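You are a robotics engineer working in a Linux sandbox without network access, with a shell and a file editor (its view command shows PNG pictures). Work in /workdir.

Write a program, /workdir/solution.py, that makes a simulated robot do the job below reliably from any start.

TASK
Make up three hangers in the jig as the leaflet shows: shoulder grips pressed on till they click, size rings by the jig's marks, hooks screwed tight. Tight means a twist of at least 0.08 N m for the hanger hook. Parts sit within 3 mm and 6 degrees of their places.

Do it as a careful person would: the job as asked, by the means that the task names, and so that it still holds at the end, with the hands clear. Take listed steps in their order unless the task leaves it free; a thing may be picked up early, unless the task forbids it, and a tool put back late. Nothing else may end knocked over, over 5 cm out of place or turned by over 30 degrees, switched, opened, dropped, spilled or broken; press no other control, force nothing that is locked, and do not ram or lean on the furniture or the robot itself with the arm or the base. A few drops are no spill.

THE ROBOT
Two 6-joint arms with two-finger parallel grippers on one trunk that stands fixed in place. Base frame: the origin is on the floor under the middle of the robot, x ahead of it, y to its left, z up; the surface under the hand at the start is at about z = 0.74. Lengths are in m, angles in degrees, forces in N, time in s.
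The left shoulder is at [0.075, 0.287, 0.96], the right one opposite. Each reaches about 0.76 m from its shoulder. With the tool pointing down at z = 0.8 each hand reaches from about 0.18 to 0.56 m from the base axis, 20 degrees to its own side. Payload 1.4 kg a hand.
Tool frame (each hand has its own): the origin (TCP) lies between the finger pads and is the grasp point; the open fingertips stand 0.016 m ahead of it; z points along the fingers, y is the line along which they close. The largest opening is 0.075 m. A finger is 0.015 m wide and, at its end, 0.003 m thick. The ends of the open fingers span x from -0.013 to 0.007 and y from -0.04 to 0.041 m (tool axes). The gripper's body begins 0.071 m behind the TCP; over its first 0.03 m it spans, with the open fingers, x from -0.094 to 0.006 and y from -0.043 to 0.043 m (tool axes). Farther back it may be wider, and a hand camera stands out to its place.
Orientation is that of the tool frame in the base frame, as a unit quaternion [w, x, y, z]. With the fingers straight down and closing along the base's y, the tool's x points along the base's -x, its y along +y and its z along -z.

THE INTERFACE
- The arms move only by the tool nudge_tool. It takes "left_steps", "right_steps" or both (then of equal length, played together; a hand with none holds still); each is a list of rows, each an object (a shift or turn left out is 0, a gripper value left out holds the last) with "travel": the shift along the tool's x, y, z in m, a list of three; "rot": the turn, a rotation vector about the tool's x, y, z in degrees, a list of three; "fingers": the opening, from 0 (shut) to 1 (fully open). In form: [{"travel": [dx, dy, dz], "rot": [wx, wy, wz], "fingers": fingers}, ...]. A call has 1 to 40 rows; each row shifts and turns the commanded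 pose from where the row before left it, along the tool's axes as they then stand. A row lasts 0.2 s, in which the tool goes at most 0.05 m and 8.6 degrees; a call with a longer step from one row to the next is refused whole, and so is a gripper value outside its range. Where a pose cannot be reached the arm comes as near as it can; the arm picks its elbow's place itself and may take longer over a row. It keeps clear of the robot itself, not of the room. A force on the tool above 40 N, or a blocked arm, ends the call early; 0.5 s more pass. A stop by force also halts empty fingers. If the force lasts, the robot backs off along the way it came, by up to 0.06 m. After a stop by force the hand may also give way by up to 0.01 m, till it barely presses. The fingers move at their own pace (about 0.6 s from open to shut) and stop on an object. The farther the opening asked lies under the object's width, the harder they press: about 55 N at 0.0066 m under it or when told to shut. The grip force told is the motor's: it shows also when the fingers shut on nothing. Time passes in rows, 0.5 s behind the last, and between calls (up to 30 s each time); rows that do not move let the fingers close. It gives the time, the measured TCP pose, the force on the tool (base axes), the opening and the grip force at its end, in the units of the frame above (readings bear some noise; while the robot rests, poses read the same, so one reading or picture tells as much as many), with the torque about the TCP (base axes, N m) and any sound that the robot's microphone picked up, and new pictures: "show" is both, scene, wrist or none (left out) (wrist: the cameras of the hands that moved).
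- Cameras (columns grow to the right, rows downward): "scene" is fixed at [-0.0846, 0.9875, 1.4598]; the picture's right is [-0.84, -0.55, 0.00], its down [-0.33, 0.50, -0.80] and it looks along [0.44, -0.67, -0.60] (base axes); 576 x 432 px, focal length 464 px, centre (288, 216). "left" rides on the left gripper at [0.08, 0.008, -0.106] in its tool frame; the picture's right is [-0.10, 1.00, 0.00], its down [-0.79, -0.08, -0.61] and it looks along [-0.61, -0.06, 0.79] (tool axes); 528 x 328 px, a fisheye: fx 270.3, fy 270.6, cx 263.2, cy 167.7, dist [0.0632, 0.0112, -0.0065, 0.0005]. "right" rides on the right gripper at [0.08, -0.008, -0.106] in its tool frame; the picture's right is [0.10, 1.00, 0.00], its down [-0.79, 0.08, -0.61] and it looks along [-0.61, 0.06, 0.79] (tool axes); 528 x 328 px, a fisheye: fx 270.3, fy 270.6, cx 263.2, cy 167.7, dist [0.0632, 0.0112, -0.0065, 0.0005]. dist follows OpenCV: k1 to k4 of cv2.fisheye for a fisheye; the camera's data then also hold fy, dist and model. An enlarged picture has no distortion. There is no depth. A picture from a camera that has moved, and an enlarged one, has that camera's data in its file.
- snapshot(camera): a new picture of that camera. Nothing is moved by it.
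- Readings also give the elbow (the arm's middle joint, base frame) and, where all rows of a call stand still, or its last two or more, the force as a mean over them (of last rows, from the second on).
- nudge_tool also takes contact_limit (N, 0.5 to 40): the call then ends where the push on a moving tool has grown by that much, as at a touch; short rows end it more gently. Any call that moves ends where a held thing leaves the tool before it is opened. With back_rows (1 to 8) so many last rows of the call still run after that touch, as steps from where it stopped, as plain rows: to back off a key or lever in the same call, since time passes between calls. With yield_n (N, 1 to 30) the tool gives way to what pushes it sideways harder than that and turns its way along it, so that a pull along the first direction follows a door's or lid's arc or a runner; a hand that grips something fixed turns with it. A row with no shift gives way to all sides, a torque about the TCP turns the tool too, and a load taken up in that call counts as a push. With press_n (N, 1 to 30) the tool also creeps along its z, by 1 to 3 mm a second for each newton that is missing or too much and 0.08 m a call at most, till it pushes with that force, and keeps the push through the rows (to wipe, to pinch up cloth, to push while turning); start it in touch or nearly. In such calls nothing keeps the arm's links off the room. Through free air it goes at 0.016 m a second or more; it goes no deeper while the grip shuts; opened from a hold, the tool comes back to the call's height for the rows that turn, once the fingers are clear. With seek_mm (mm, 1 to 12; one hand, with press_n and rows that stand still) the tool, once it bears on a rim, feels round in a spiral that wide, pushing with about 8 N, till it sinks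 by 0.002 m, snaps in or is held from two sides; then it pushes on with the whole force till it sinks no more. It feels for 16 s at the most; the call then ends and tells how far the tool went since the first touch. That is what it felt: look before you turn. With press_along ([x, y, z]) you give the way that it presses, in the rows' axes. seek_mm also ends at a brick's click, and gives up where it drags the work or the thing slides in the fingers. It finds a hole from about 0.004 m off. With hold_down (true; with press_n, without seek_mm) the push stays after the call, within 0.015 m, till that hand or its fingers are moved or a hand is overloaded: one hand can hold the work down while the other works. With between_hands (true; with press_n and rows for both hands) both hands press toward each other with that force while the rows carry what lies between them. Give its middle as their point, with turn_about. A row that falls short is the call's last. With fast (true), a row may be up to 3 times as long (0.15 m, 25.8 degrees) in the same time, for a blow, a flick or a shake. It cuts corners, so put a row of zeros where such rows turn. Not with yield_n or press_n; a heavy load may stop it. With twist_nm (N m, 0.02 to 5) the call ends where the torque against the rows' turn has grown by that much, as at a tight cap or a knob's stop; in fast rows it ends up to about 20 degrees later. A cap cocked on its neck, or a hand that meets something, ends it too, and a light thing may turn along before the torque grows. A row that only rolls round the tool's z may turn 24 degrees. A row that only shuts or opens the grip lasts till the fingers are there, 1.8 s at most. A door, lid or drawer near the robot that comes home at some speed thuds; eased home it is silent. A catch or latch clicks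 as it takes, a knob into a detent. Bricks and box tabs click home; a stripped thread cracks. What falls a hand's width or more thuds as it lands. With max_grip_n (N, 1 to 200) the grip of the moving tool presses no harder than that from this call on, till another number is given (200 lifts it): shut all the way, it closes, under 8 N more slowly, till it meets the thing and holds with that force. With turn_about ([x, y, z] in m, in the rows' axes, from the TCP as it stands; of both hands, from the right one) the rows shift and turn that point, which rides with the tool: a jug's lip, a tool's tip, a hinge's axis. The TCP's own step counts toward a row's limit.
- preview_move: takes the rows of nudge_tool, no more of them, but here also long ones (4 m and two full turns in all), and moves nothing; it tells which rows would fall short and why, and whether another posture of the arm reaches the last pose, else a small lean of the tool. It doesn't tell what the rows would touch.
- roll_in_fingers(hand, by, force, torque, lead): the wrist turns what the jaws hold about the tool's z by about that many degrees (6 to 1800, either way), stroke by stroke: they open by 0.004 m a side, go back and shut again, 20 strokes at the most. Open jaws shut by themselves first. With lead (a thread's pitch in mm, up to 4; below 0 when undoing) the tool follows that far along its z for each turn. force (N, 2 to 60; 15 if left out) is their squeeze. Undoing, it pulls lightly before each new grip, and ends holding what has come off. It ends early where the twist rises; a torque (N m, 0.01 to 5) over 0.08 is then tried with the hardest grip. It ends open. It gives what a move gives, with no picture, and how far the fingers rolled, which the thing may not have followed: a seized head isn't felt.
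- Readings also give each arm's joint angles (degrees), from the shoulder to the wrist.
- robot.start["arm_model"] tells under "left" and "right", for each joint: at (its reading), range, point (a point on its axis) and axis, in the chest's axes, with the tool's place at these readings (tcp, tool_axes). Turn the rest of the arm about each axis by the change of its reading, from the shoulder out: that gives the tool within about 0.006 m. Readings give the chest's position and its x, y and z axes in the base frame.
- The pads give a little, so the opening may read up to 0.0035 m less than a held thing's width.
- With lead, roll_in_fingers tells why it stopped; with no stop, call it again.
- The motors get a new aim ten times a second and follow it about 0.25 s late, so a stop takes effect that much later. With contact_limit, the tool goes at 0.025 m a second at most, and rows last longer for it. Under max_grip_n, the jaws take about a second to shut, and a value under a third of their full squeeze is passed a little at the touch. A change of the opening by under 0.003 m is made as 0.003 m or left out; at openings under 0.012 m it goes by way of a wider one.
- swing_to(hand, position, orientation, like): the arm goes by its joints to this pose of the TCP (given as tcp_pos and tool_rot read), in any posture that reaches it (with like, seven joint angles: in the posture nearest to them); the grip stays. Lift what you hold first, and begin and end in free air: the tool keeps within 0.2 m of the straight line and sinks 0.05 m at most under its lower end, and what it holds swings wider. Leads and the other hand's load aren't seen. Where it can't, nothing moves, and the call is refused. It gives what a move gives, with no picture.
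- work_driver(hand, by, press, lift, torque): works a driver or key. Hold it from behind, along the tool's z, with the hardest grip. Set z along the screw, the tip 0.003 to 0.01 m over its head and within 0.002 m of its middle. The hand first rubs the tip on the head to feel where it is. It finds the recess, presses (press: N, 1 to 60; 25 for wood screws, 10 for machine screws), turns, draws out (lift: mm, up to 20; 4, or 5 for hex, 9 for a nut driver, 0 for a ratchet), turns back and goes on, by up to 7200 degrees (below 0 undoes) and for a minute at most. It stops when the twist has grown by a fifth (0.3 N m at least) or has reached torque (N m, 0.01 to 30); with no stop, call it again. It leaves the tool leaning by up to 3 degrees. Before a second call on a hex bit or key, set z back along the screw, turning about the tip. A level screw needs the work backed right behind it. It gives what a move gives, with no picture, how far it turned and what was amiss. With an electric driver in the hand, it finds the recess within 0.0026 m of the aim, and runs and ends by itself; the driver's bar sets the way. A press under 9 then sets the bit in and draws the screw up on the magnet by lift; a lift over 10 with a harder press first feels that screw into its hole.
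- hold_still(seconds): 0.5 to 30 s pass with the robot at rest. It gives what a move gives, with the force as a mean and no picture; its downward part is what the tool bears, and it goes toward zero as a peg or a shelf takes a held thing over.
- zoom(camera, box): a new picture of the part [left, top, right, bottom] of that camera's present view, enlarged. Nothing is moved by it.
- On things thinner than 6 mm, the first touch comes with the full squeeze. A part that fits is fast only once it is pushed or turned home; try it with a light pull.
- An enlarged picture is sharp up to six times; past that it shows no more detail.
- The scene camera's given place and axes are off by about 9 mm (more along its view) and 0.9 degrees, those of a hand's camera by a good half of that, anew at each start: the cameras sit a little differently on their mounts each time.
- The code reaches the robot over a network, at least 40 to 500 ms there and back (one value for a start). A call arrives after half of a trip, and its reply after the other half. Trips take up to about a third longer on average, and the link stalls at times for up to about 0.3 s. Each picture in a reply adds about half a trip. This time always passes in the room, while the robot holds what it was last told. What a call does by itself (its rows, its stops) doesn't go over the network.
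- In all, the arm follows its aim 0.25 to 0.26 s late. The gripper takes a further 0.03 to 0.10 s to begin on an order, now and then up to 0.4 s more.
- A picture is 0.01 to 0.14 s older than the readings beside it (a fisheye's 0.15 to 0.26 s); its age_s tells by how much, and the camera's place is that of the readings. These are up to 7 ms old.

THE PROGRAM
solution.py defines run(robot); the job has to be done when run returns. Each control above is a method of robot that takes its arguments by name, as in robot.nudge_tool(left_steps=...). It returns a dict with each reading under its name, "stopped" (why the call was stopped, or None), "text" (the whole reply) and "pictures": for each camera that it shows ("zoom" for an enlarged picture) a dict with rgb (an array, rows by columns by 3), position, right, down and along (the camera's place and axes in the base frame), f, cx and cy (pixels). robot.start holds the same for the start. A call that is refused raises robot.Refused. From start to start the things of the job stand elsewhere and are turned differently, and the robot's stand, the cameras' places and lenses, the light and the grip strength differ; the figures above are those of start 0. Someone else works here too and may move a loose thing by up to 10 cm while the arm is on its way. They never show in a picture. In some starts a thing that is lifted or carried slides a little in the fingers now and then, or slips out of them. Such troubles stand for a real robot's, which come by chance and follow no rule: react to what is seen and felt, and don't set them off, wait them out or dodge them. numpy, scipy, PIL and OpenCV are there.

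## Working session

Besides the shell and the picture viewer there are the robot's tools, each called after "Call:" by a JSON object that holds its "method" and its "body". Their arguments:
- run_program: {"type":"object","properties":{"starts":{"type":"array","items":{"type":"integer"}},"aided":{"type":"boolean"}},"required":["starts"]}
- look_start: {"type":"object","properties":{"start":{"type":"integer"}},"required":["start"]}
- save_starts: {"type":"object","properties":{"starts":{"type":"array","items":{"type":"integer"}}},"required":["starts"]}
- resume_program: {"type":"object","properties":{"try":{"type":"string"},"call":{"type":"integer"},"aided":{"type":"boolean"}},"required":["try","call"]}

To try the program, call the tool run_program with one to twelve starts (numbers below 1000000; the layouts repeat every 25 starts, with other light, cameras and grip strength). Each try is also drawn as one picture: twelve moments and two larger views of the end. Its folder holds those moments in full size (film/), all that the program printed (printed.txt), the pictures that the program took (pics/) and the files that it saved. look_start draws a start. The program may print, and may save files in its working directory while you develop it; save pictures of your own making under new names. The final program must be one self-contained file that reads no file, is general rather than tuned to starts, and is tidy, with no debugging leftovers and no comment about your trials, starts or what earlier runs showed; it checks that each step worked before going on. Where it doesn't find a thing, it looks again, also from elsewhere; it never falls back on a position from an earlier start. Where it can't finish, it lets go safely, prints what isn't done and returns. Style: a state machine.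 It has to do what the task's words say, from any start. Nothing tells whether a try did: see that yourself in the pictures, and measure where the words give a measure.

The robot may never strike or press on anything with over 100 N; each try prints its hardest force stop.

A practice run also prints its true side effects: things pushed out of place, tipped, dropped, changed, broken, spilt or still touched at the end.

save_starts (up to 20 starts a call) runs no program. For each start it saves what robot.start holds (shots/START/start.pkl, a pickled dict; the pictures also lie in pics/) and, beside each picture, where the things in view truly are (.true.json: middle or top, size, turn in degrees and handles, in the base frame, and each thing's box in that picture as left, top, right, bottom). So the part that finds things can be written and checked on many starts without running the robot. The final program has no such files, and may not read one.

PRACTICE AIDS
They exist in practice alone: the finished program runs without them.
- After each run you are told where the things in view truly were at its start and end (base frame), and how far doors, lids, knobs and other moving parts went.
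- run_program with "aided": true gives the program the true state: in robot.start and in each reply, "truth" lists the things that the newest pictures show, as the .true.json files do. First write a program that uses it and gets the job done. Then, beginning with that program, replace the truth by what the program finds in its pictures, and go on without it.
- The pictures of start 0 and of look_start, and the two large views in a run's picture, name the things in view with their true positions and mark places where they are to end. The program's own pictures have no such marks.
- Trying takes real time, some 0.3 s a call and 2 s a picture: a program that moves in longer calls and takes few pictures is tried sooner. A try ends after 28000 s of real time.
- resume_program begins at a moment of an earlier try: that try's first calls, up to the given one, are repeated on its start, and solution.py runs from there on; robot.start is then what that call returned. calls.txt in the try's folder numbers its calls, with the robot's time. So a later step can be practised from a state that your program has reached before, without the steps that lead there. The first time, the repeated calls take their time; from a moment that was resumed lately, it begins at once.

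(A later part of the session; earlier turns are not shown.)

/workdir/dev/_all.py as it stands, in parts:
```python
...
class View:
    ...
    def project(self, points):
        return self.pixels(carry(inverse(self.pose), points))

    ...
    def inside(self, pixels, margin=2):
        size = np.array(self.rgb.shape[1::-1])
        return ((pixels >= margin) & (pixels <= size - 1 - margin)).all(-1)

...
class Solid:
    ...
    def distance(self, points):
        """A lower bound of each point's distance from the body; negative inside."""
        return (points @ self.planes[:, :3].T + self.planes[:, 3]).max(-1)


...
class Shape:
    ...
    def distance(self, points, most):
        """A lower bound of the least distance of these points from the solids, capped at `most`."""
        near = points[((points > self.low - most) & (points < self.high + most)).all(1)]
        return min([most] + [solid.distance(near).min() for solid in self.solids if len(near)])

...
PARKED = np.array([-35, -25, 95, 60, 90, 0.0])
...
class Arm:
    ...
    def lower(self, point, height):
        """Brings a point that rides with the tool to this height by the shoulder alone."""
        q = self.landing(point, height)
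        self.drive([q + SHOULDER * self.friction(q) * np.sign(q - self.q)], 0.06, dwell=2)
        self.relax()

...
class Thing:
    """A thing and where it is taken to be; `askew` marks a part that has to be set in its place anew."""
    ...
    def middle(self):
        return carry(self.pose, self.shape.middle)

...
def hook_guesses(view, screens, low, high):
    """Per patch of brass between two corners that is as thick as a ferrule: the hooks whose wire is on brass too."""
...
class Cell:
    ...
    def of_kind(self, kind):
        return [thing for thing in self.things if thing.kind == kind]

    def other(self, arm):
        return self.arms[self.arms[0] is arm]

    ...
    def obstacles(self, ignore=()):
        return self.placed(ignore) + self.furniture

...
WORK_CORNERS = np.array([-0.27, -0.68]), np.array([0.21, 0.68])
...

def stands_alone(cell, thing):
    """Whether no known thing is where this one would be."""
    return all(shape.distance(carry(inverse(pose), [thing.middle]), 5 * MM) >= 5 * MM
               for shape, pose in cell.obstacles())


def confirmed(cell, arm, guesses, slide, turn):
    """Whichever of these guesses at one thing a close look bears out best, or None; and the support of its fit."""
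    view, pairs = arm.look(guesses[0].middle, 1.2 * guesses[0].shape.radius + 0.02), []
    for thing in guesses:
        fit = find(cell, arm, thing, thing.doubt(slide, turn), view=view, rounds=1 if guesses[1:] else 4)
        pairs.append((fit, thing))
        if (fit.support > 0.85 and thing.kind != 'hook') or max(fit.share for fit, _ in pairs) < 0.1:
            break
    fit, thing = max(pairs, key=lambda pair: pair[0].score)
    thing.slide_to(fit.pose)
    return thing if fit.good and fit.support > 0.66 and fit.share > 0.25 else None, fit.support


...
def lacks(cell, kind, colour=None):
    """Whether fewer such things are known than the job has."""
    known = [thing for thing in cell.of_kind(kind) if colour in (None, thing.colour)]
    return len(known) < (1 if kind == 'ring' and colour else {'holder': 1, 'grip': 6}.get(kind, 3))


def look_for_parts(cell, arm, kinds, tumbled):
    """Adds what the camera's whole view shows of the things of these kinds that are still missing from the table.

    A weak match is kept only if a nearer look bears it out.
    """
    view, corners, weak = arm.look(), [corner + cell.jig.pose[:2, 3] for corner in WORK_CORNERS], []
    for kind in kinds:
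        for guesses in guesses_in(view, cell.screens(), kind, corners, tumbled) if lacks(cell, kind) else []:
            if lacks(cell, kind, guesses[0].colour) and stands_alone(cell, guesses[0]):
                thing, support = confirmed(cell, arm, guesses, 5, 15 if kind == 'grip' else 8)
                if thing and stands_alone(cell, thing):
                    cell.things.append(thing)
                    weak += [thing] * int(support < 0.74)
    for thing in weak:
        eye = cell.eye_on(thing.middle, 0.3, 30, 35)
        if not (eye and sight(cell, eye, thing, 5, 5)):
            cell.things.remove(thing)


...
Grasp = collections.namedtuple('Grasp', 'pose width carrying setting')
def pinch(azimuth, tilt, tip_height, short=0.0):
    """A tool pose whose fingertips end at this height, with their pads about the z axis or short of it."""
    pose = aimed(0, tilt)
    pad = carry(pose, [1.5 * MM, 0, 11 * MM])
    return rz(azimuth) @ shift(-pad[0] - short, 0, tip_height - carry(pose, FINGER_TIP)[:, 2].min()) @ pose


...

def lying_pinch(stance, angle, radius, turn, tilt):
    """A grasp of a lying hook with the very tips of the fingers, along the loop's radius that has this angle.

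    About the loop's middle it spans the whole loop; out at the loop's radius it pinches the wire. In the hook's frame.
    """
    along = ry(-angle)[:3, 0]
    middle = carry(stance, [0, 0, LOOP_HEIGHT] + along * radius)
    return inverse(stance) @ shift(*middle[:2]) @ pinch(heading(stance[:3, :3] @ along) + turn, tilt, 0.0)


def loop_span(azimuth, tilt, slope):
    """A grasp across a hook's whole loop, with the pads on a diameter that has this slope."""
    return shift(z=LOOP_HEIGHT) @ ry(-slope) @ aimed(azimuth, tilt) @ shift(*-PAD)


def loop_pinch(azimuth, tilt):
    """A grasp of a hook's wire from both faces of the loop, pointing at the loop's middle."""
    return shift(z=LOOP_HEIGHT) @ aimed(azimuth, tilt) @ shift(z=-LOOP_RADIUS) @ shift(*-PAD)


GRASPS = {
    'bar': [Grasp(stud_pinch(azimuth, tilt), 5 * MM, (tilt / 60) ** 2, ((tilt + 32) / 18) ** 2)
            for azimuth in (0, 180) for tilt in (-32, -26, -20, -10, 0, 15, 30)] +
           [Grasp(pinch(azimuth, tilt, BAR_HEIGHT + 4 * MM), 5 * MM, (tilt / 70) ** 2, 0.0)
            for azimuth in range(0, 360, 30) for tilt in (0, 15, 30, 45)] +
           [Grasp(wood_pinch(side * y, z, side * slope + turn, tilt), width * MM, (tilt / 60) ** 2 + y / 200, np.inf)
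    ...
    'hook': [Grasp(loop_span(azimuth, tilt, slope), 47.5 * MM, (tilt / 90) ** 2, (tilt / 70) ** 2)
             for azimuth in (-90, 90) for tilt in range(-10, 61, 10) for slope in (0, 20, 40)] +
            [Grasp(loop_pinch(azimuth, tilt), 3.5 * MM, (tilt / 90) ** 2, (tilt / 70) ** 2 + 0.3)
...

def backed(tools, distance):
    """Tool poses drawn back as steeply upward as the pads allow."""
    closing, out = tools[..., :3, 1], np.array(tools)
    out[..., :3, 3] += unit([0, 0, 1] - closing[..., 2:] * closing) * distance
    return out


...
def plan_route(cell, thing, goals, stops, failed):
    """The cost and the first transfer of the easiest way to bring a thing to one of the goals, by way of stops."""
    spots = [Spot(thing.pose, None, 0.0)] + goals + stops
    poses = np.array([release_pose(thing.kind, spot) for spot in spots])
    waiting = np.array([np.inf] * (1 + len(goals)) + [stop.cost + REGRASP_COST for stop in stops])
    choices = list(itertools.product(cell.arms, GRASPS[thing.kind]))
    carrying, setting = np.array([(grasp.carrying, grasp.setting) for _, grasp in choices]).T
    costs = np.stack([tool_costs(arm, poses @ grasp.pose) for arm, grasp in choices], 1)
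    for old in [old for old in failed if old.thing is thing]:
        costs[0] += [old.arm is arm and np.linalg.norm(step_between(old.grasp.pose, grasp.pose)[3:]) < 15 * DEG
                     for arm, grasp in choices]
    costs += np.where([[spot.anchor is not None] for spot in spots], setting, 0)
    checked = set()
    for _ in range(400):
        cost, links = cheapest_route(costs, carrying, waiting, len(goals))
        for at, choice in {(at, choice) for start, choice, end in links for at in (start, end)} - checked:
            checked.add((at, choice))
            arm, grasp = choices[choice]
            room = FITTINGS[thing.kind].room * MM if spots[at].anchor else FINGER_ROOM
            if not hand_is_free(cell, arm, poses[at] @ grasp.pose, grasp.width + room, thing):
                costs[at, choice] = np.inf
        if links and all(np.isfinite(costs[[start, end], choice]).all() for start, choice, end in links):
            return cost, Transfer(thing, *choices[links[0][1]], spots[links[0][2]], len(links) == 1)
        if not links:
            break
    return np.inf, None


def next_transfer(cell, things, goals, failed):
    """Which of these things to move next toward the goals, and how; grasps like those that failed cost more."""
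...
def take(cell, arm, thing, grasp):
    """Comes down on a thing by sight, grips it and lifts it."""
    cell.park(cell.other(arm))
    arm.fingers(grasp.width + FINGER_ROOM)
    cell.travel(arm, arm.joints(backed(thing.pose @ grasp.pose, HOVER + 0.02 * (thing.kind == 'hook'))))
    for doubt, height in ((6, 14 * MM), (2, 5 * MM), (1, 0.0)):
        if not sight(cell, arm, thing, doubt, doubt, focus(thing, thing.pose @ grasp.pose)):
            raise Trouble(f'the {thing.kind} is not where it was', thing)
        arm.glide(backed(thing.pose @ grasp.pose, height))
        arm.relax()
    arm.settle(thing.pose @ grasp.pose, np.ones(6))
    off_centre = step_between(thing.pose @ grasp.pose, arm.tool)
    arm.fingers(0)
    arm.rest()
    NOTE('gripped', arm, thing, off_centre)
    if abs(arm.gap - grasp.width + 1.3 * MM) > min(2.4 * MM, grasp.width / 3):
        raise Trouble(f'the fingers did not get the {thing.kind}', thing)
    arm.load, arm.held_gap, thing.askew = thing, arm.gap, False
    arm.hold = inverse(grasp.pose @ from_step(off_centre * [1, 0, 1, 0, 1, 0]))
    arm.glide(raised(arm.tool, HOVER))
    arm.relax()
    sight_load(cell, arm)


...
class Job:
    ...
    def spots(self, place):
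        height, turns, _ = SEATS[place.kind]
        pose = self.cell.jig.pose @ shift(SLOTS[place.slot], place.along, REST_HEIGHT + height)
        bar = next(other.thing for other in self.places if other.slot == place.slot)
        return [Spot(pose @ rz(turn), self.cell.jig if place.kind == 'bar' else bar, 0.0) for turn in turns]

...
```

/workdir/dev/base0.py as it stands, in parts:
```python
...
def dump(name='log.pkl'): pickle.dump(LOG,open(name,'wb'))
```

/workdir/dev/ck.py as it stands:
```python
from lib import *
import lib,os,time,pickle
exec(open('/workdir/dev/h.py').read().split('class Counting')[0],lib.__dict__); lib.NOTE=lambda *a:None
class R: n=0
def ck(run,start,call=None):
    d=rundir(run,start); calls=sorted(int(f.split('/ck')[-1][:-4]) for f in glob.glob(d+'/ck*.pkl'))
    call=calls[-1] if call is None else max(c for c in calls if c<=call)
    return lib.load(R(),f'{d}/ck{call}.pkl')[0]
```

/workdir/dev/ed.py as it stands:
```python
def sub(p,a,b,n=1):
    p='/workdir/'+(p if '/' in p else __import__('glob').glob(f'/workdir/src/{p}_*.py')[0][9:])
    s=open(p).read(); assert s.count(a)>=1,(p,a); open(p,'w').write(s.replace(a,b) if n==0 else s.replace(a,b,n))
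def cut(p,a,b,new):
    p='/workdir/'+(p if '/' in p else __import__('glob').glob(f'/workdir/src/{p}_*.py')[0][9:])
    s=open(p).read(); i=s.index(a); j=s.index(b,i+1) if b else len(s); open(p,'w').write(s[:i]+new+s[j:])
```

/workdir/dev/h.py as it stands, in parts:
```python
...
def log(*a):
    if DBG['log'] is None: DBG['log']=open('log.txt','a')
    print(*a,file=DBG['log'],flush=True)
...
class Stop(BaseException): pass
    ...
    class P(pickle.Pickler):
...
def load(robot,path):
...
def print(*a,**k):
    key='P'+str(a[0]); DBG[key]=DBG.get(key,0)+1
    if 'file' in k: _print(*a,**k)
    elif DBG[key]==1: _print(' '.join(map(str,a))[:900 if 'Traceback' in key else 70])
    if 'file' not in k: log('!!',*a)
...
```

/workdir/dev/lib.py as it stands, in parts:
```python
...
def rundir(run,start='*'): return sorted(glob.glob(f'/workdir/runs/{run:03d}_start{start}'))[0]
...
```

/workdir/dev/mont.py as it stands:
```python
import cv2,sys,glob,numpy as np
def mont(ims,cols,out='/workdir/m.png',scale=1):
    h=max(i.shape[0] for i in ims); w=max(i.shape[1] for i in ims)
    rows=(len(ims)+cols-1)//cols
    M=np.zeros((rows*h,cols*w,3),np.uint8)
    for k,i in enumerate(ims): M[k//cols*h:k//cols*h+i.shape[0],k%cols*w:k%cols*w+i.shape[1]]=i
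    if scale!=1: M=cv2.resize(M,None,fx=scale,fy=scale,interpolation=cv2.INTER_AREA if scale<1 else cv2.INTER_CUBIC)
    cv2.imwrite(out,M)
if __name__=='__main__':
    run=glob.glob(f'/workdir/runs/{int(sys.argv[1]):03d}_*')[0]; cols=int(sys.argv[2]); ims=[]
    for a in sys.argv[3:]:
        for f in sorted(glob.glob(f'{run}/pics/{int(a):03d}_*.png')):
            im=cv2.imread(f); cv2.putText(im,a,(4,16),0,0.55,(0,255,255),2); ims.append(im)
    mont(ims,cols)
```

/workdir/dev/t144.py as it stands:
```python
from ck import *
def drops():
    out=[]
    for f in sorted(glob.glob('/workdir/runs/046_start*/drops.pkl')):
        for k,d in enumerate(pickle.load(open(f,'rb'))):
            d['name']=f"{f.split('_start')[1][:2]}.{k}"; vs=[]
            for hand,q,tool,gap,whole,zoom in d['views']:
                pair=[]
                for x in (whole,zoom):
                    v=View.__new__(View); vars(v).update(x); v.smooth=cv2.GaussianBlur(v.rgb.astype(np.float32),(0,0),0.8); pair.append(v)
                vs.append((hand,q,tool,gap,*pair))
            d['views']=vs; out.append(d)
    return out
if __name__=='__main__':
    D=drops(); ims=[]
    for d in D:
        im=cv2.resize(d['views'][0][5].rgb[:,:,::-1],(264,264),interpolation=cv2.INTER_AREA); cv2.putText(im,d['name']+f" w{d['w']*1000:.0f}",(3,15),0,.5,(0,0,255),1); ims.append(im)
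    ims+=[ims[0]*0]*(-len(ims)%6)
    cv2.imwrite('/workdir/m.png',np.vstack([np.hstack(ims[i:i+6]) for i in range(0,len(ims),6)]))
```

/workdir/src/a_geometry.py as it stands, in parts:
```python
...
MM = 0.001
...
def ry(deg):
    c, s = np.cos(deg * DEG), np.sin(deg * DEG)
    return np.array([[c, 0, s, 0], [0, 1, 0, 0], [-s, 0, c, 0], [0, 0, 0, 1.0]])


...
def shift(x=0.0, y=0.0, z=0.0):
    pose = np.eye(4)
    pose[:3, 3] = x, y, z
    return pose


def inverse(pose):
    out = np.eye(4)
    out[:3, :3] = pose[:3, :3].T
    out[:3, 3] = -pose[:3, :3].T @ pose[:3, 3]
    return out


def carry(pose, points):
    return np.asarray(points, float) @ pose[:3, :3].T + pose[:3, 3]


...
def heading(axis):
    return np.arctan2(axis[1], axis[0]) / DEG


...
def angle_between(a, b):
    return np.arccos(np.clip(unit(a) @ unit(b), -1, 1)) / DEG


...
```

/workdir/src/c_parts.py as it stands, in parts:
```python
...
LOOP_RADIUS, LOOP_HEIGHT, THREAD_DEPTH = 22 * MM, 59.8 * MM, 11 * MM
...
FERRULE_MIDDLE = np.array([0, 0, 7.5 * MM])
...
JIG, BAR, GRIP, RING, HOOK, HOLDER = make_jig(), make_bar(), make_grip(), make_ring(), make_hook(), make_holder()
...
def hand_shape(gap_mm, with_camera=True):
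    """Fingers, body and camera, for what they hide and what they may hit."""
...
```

```bash
cd /workdir/dev && cat > e4.py <<'E'
from ed import *
cut('g','def stands_alone(','def confirmed(','''def stands_alone(cell, thing):
    """Whether no known thing is where this one would be; a hook may lie on another thing."""
    point, room = (FERRULE_MIDDLE, 2 * MM) if thing.kind == 'hook' else (thing.shape.middle, 5 * MM)
    return all(shape.distance(carry(inverse(pose) @ thing.pose, [point]), room) >= room
               for shape, pose in cell.obstacles())


''')
sub('g','''            if lacks(cell, kind, guesses[0].colour) and stands_alone(cell, guesses[0]):
''','''            guesses = [guess for guess in guesses if lacks(cell, kind, guess.colour) and stands_alone(cell, guess)]
            if guesses:
''')
cut('h','def lying_pinch(','def loop_span(','''def lying_pinch(stance, point, angle, turn, tilt):
    """A grasp of a lying hook with the very tips of the fingers, about a point of it. In the hook's frame.

    They close along the loop's radius that has this angle.
    """
    along = stance[:3, :3] @ ry(-angle)[:3, 0]
    return inverse(stance) @ shift(*carry(stance, point)[:2]) @ pinch(heading(along) + turn, tilt, 0.0)


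''')
cut('h',"""             for azimuth in (-90, 90) for tilt in range(-10, 61, 10) for slope""",'def backed(',"""             for azimuth in (-90, 90) for tilt in range(-10, 71, 10) for slope in (0, 20, 40)] +
            [Grasp(loop_pinch(azimuth, tilt), 3.5 * MM, (tilt / 90) ** 2, (tilt / 70) ** 2 + 0.3)
             for azimuth in (0, 180) for tilt in range(-10, 61, 10)],
}
# A fallen hook is spanned across its loop, or pinched at its ferrule or its wire: the point, the angle, the width,
# and how unwelcome that is for carrying and for setting.
LYING_HOLDS = ([([0, 0, LOOP_HEIGHT], angle, 47.5 * MM, 0.5, 1.0) for angle in (0, 20, 40)] +
               [(FERRULE_MIDDLE, 0, 13.5 * MM, 0.2, np.inf)] +
               [(ry(-angle)[:3, 0] * LOOP_RADIUS + [0, 0, LOOP_HEIGHT], angle, 3.5 * MM, 1.5, np.inf)
                for angle in range(60, 181, 30)])
LYING_GRASPS = [Grasp(lying_pinch(stance, point, angle, turn, tilt), *rest) for point, angle, *rest in LYING_HOLDS
                for stance in HOOK_LYING for turn in (-90, 90) for tilt in (-33, -25, -10, 10, 28, 40, 49)]


""")
sub('h',"choices = list(itertools.product(cell.arms, GRASPS[thing.kind]))","choices = list(itertools.product(cell.arms, GRASPS[thing.kind] + LYING_GRASPS * thing.fallen))")
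sub('i',"""    off_centre = step_between""","""    if thing.fallen:
        arm.lower(np.zeros(3), arm.tool[2, 3] - 2 * MM)
    off_centre = step_between""")
E
python3 e4.py; cat > t148.py <<'E'
from t144 import *
import lib,sys,re
from multiprocessing import Pool
D=drops()
def desc(t):
    a=t.thing.pose@t.grasp.pose; b=t.spot.pose@t.grasp.pose
    return f"{t.arm.hand[0]} w{t.grasp.width/MM:.0f} {angle_between(a[:3,2],[0,0,-1]):.0f}>{angle_between(b[:3,2],[0,0,-1]):.0f} {'FINAL' if t.final else 'peg' if t.spot.anchor else 'up' if t.spot.pose[2,2]>.9 else 'flat'}"
def one(i):
    d=D[i]; s=int(d['name'][:2]); k=int(d['name'][3]); cell=ck(46,s).cell; found=[]
    base=[Thing(k_,p) for k_,p in d['things'][1:]]
    for hand,q,tool,gap,whole,zoom in d['views']:
        arm=[a for a in cell.arms if a.hand==hand][0]; arm.q,arm.gap,arm.load=q,gap,None; cell.other(arm).q=PARKED; cell.things=base+found
        screens=[(hand_shape(round(gap/MM),False),tool)]+cell.obstacles(); cell.screens=lambda ignore=():screens
        for g in hook_guesses(whole,screens,*[c+cell.jig.pose[:2,3] for c in WORK_CORNERS]):
            g=[x for x in g if stands_alone(cell,x)]
            if not g: continue
            v=zoom if zoom.inside(zoom.project(carry(g[0].pose,HOOK.corners))).all() else whole
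            arm.look=lambda *a:v
            thing,sup=confirmed(cell,arm,g,5,8)
            if thing and sup>.74 and stands_alone(cell,thing): found.append(thing); cell.things.append(thing)
    return d['name'],[inverse(cell.jig.pose)@t.pose for t in found]
if __name__=='__main__':
    with Pool(2) as P: res=P.map(one,range(len(D)))
    pickle.dump(res,open('fallen.pkl','wb')); print([(n,len(p)) for n,p in res])
E
time python3 t148.py; cat > t149.py <<'E'
from t148 import *
res=dict(pickle.load(open('fallen.pkl','rb')))
def plan(name):
    s,k=int(name[:2]),int(name[3]); old=res.get(f'{s}.{k-1}',[]); out=[]
    new=[p for p in res[name] if all(np.linalg.norm(p[:3,3]-o[:3,3])>.008 for o in old)][:1]
    L=[l for l in open(rundir(45,s)+'/log.txt') if re.match(r'PICK.*hook of the '+('far','middle','near')[k],l)]
    for p in new:
        job=ck(45,s,int(L[0].split()[2])); cell=job.cell
        hook=min([h for h in cell.of_kind('hook') if all(x.thing is not h for x in job.places)],key=lambda h:np.linalg.norm((h.pose-cell.jig.pose@p)[:3,3]))
        hook.pose=cell.jig.pose@p; line=f'{name} {hook.middle[:2].round(3)} p{angle_between(p[:3,2],[0,0,1]):.0f} h{heading(hook.pose[:3,2]):.0f}:'; t0=time.process_time()
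        for _ in range(4):
            try: t=next_transfer(cell,[hook],job.spots(job.place),[])
            except Trouble: line+=' NO ROUTE'; break
            line+=' ['+desc(t)+']'; hook.pose=t.spot.pose
            if t.final: break
        out.append(line+f' {time.process_time()-t0:.0f}s')
    return '\n'.join(out) or name+' none'
if __name__=='__main__':
    with Pool(2) as P: print('\n'.join(P.map(plan,list(res),1)))
E
time python3 t149.py
```

```text
[('75.0', 1), ('75.1', 2), ('75.2', 3), ('76.0', 1), ('76.1', 2), ('76.2', 3), ('78.0', 1), ('78.1', 2), ('78.2', 2), ('80.0', 1), ('80.1', 2), ('80.2', 3), ('82.0', 1), ('82.1', 2), ('82.2', 3), ('83.0', 1), ('83.1', 1), ('83.2', 2), ('84.0', 2), ('84.1', 2), ('84.2', 3), ('85.0', 1), ('85.1', 2), ('85.2', 3), ('86.0', 1), ('86.1', 2), ('86.2', 3), ('87.0', 1), ('87.1', 2), ('87.2', 3), ('95.0', 1), ('95.1', 2), ('95.2', 3)]
75.0 [ 0.54 -0.17] p92 h60: [r w48 42>40 flat] [r w48 10>86 FINAL] 3s
75.1 [ 0.46 -0.17] p92 h71: [r w48 8>84 FINAL] 2s
75.2 [ 0.55 -0.15] p101 h80: [r w14 33>40 flat] [r w48 25>75 FINAL] 3s
76.0 [ 0.62 -0.26] p102 h77: [r w48 42>49 flat] [l w48 25>69 FINAL] 3s
76.1 [ 0.51 -0.24] p86 h91: [r w48 22>69 FINAL] 0s
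76.2 [ 0.68 -0.22] p88 h68: [r w48 49>49 flat] [l w48 25>69 FINAL] 3s
78.0 [ 0.45 -0.23] p106 h134: [l w48 49>57 FINAL] 2s
78.1 [ 0.37 -0.25] p91 h135: [r w48 23>75 FINAL] 0s
78.2 [ 0.55 -0.09] p90 h102: [r w48 32>28 flat] [r w48 25>69 FINAL] 3s
80.0 [ 0.55 -0.12] p81 h89: [r w14 23>10 flat] [r w48 10>85 FINAL] 3s
80.1 [ 0.65 -0.14] p0 h0: [r w48 61>61 FINAL] 0s
80.2 [ 0.71 -0.09] p93 h69: NO ROUTE 2s
82.0 [0.46 0.05] p0 h0: [l w48 20>20 FINAL] 0s
82.1 [0.41 0.04] p90 h-173: [r w14 24>28 flat] [l w48 33>63 FINAL] 5s
82.2 [0.53 0.05] p91 h161: [l w48 45>49 FINAL] 2s
83.0 [ 0.52 -0.04] p0 h0: [l w48 40>40 FINAL] 0s
83.1 none
83.2 [0.54 0.06] p100 h-107: [l w4 27>40 flat] [r w48 10>86 FINAL] 3s
84.0 [ 0.38 -0.27] p0 h0: [l w48 44>44 FINAL] 0s
84.1 [ 0.67 -0.16] p92 h68: [r w14 51>49 flat] [r w48 10>86 FINAL] 3s
84.2 [ 0.61 -0.18] p92 h64: [r w48 30>28 flat] [r w48 25>75 FINAL] 3s
85.0 [ 0.5  -0.19] p106 h173: [r w4 40>28 flat] [r w48 10>86 FINAL] 3s
85.1 [ 0.51 -0.17] p106 h90: [r w14 16>28 flat] [r w48 10>84 FINAL] 3s
85.2 [ 0.61 -0.07] p82 h93: [r w4 48>93 up] [l w48 22>22 FINAL] 2s
86.0 [ 0.56 -0.14] p94 h121: [r w48 49>58 up] [l w48 41>41 FINAL] 2s
86.1 [ 0.55 -0.13] p94 h97: [r w48 31>28 flat] [r w48 10>84 FINAL] 3s
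86.2 [ 0.55 -0.14] p101 h116: [r w48 31>71 FINAL] 2s
87.0 [0.46 0.03] p0 h0: [l w48 30>30 FINAL] 0s
87.1 [0.51 0.05] p0 h0: [l w48 30>30 FINAL] 0s
87.2 [0.57 0.03] p0 h0: [l w48 40>40 FINAL] 0s
95.0 [ 0.5 -0.2] p103 h154: [r w4 36>72 up] [l w48 41>41 FINAL] 3s
95.1 [ 0.54 -0.15] p92 h72: [r w14 30>28 flat] [r w48 10>86 FINAL] 3s
95.2 [ 0.64 -0.12] p92 h66: [r w48 50>49 flat] [r w48 10>84 FINAL] 3s
real	0m52.365s
user	1m29.562s
sys	0m3.782s

real	0m34.212s
user	1m4.061s
sys	0m0.959s
```

```bash
cd /workdir; ls; wc -l src/*; diff -rq src src_v6
```

```text
build.py
dev
m.png
m0.png
m1.png
m2.png
pics
runs
shots
solution.py
src
src_old5
src_v1
src_v2
src_v3
src_v4
src_v5
src_v6
start0
tab.py
   192 src/a_geometry.py
   345 src/b_vision.py
   129 src/c_parts.py
    82 src/d_calibration.py
   255 src/e_arm.py
   176 src/f_finding.py
   371 src/g_cell.py
   253 src/h_planning.py
   321 src/i_handling.py
   266 src/j_job.py
     4 src/z_run.py
  2394 total
Files src/a_geometry.py and src_v6/a_geometry.py differ
Files src/c_parts.py and src_v6/c_parts.py differ
Files src/f_finding.py and src_v6/f_finding.py differ
Files src/g_cell.py and src_v6/g_cell.py differ
Files src/h_planning.py and src_v6/h_planning.py differ
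Files src/i_handling.py and src_v6/i_handling.py differ
```

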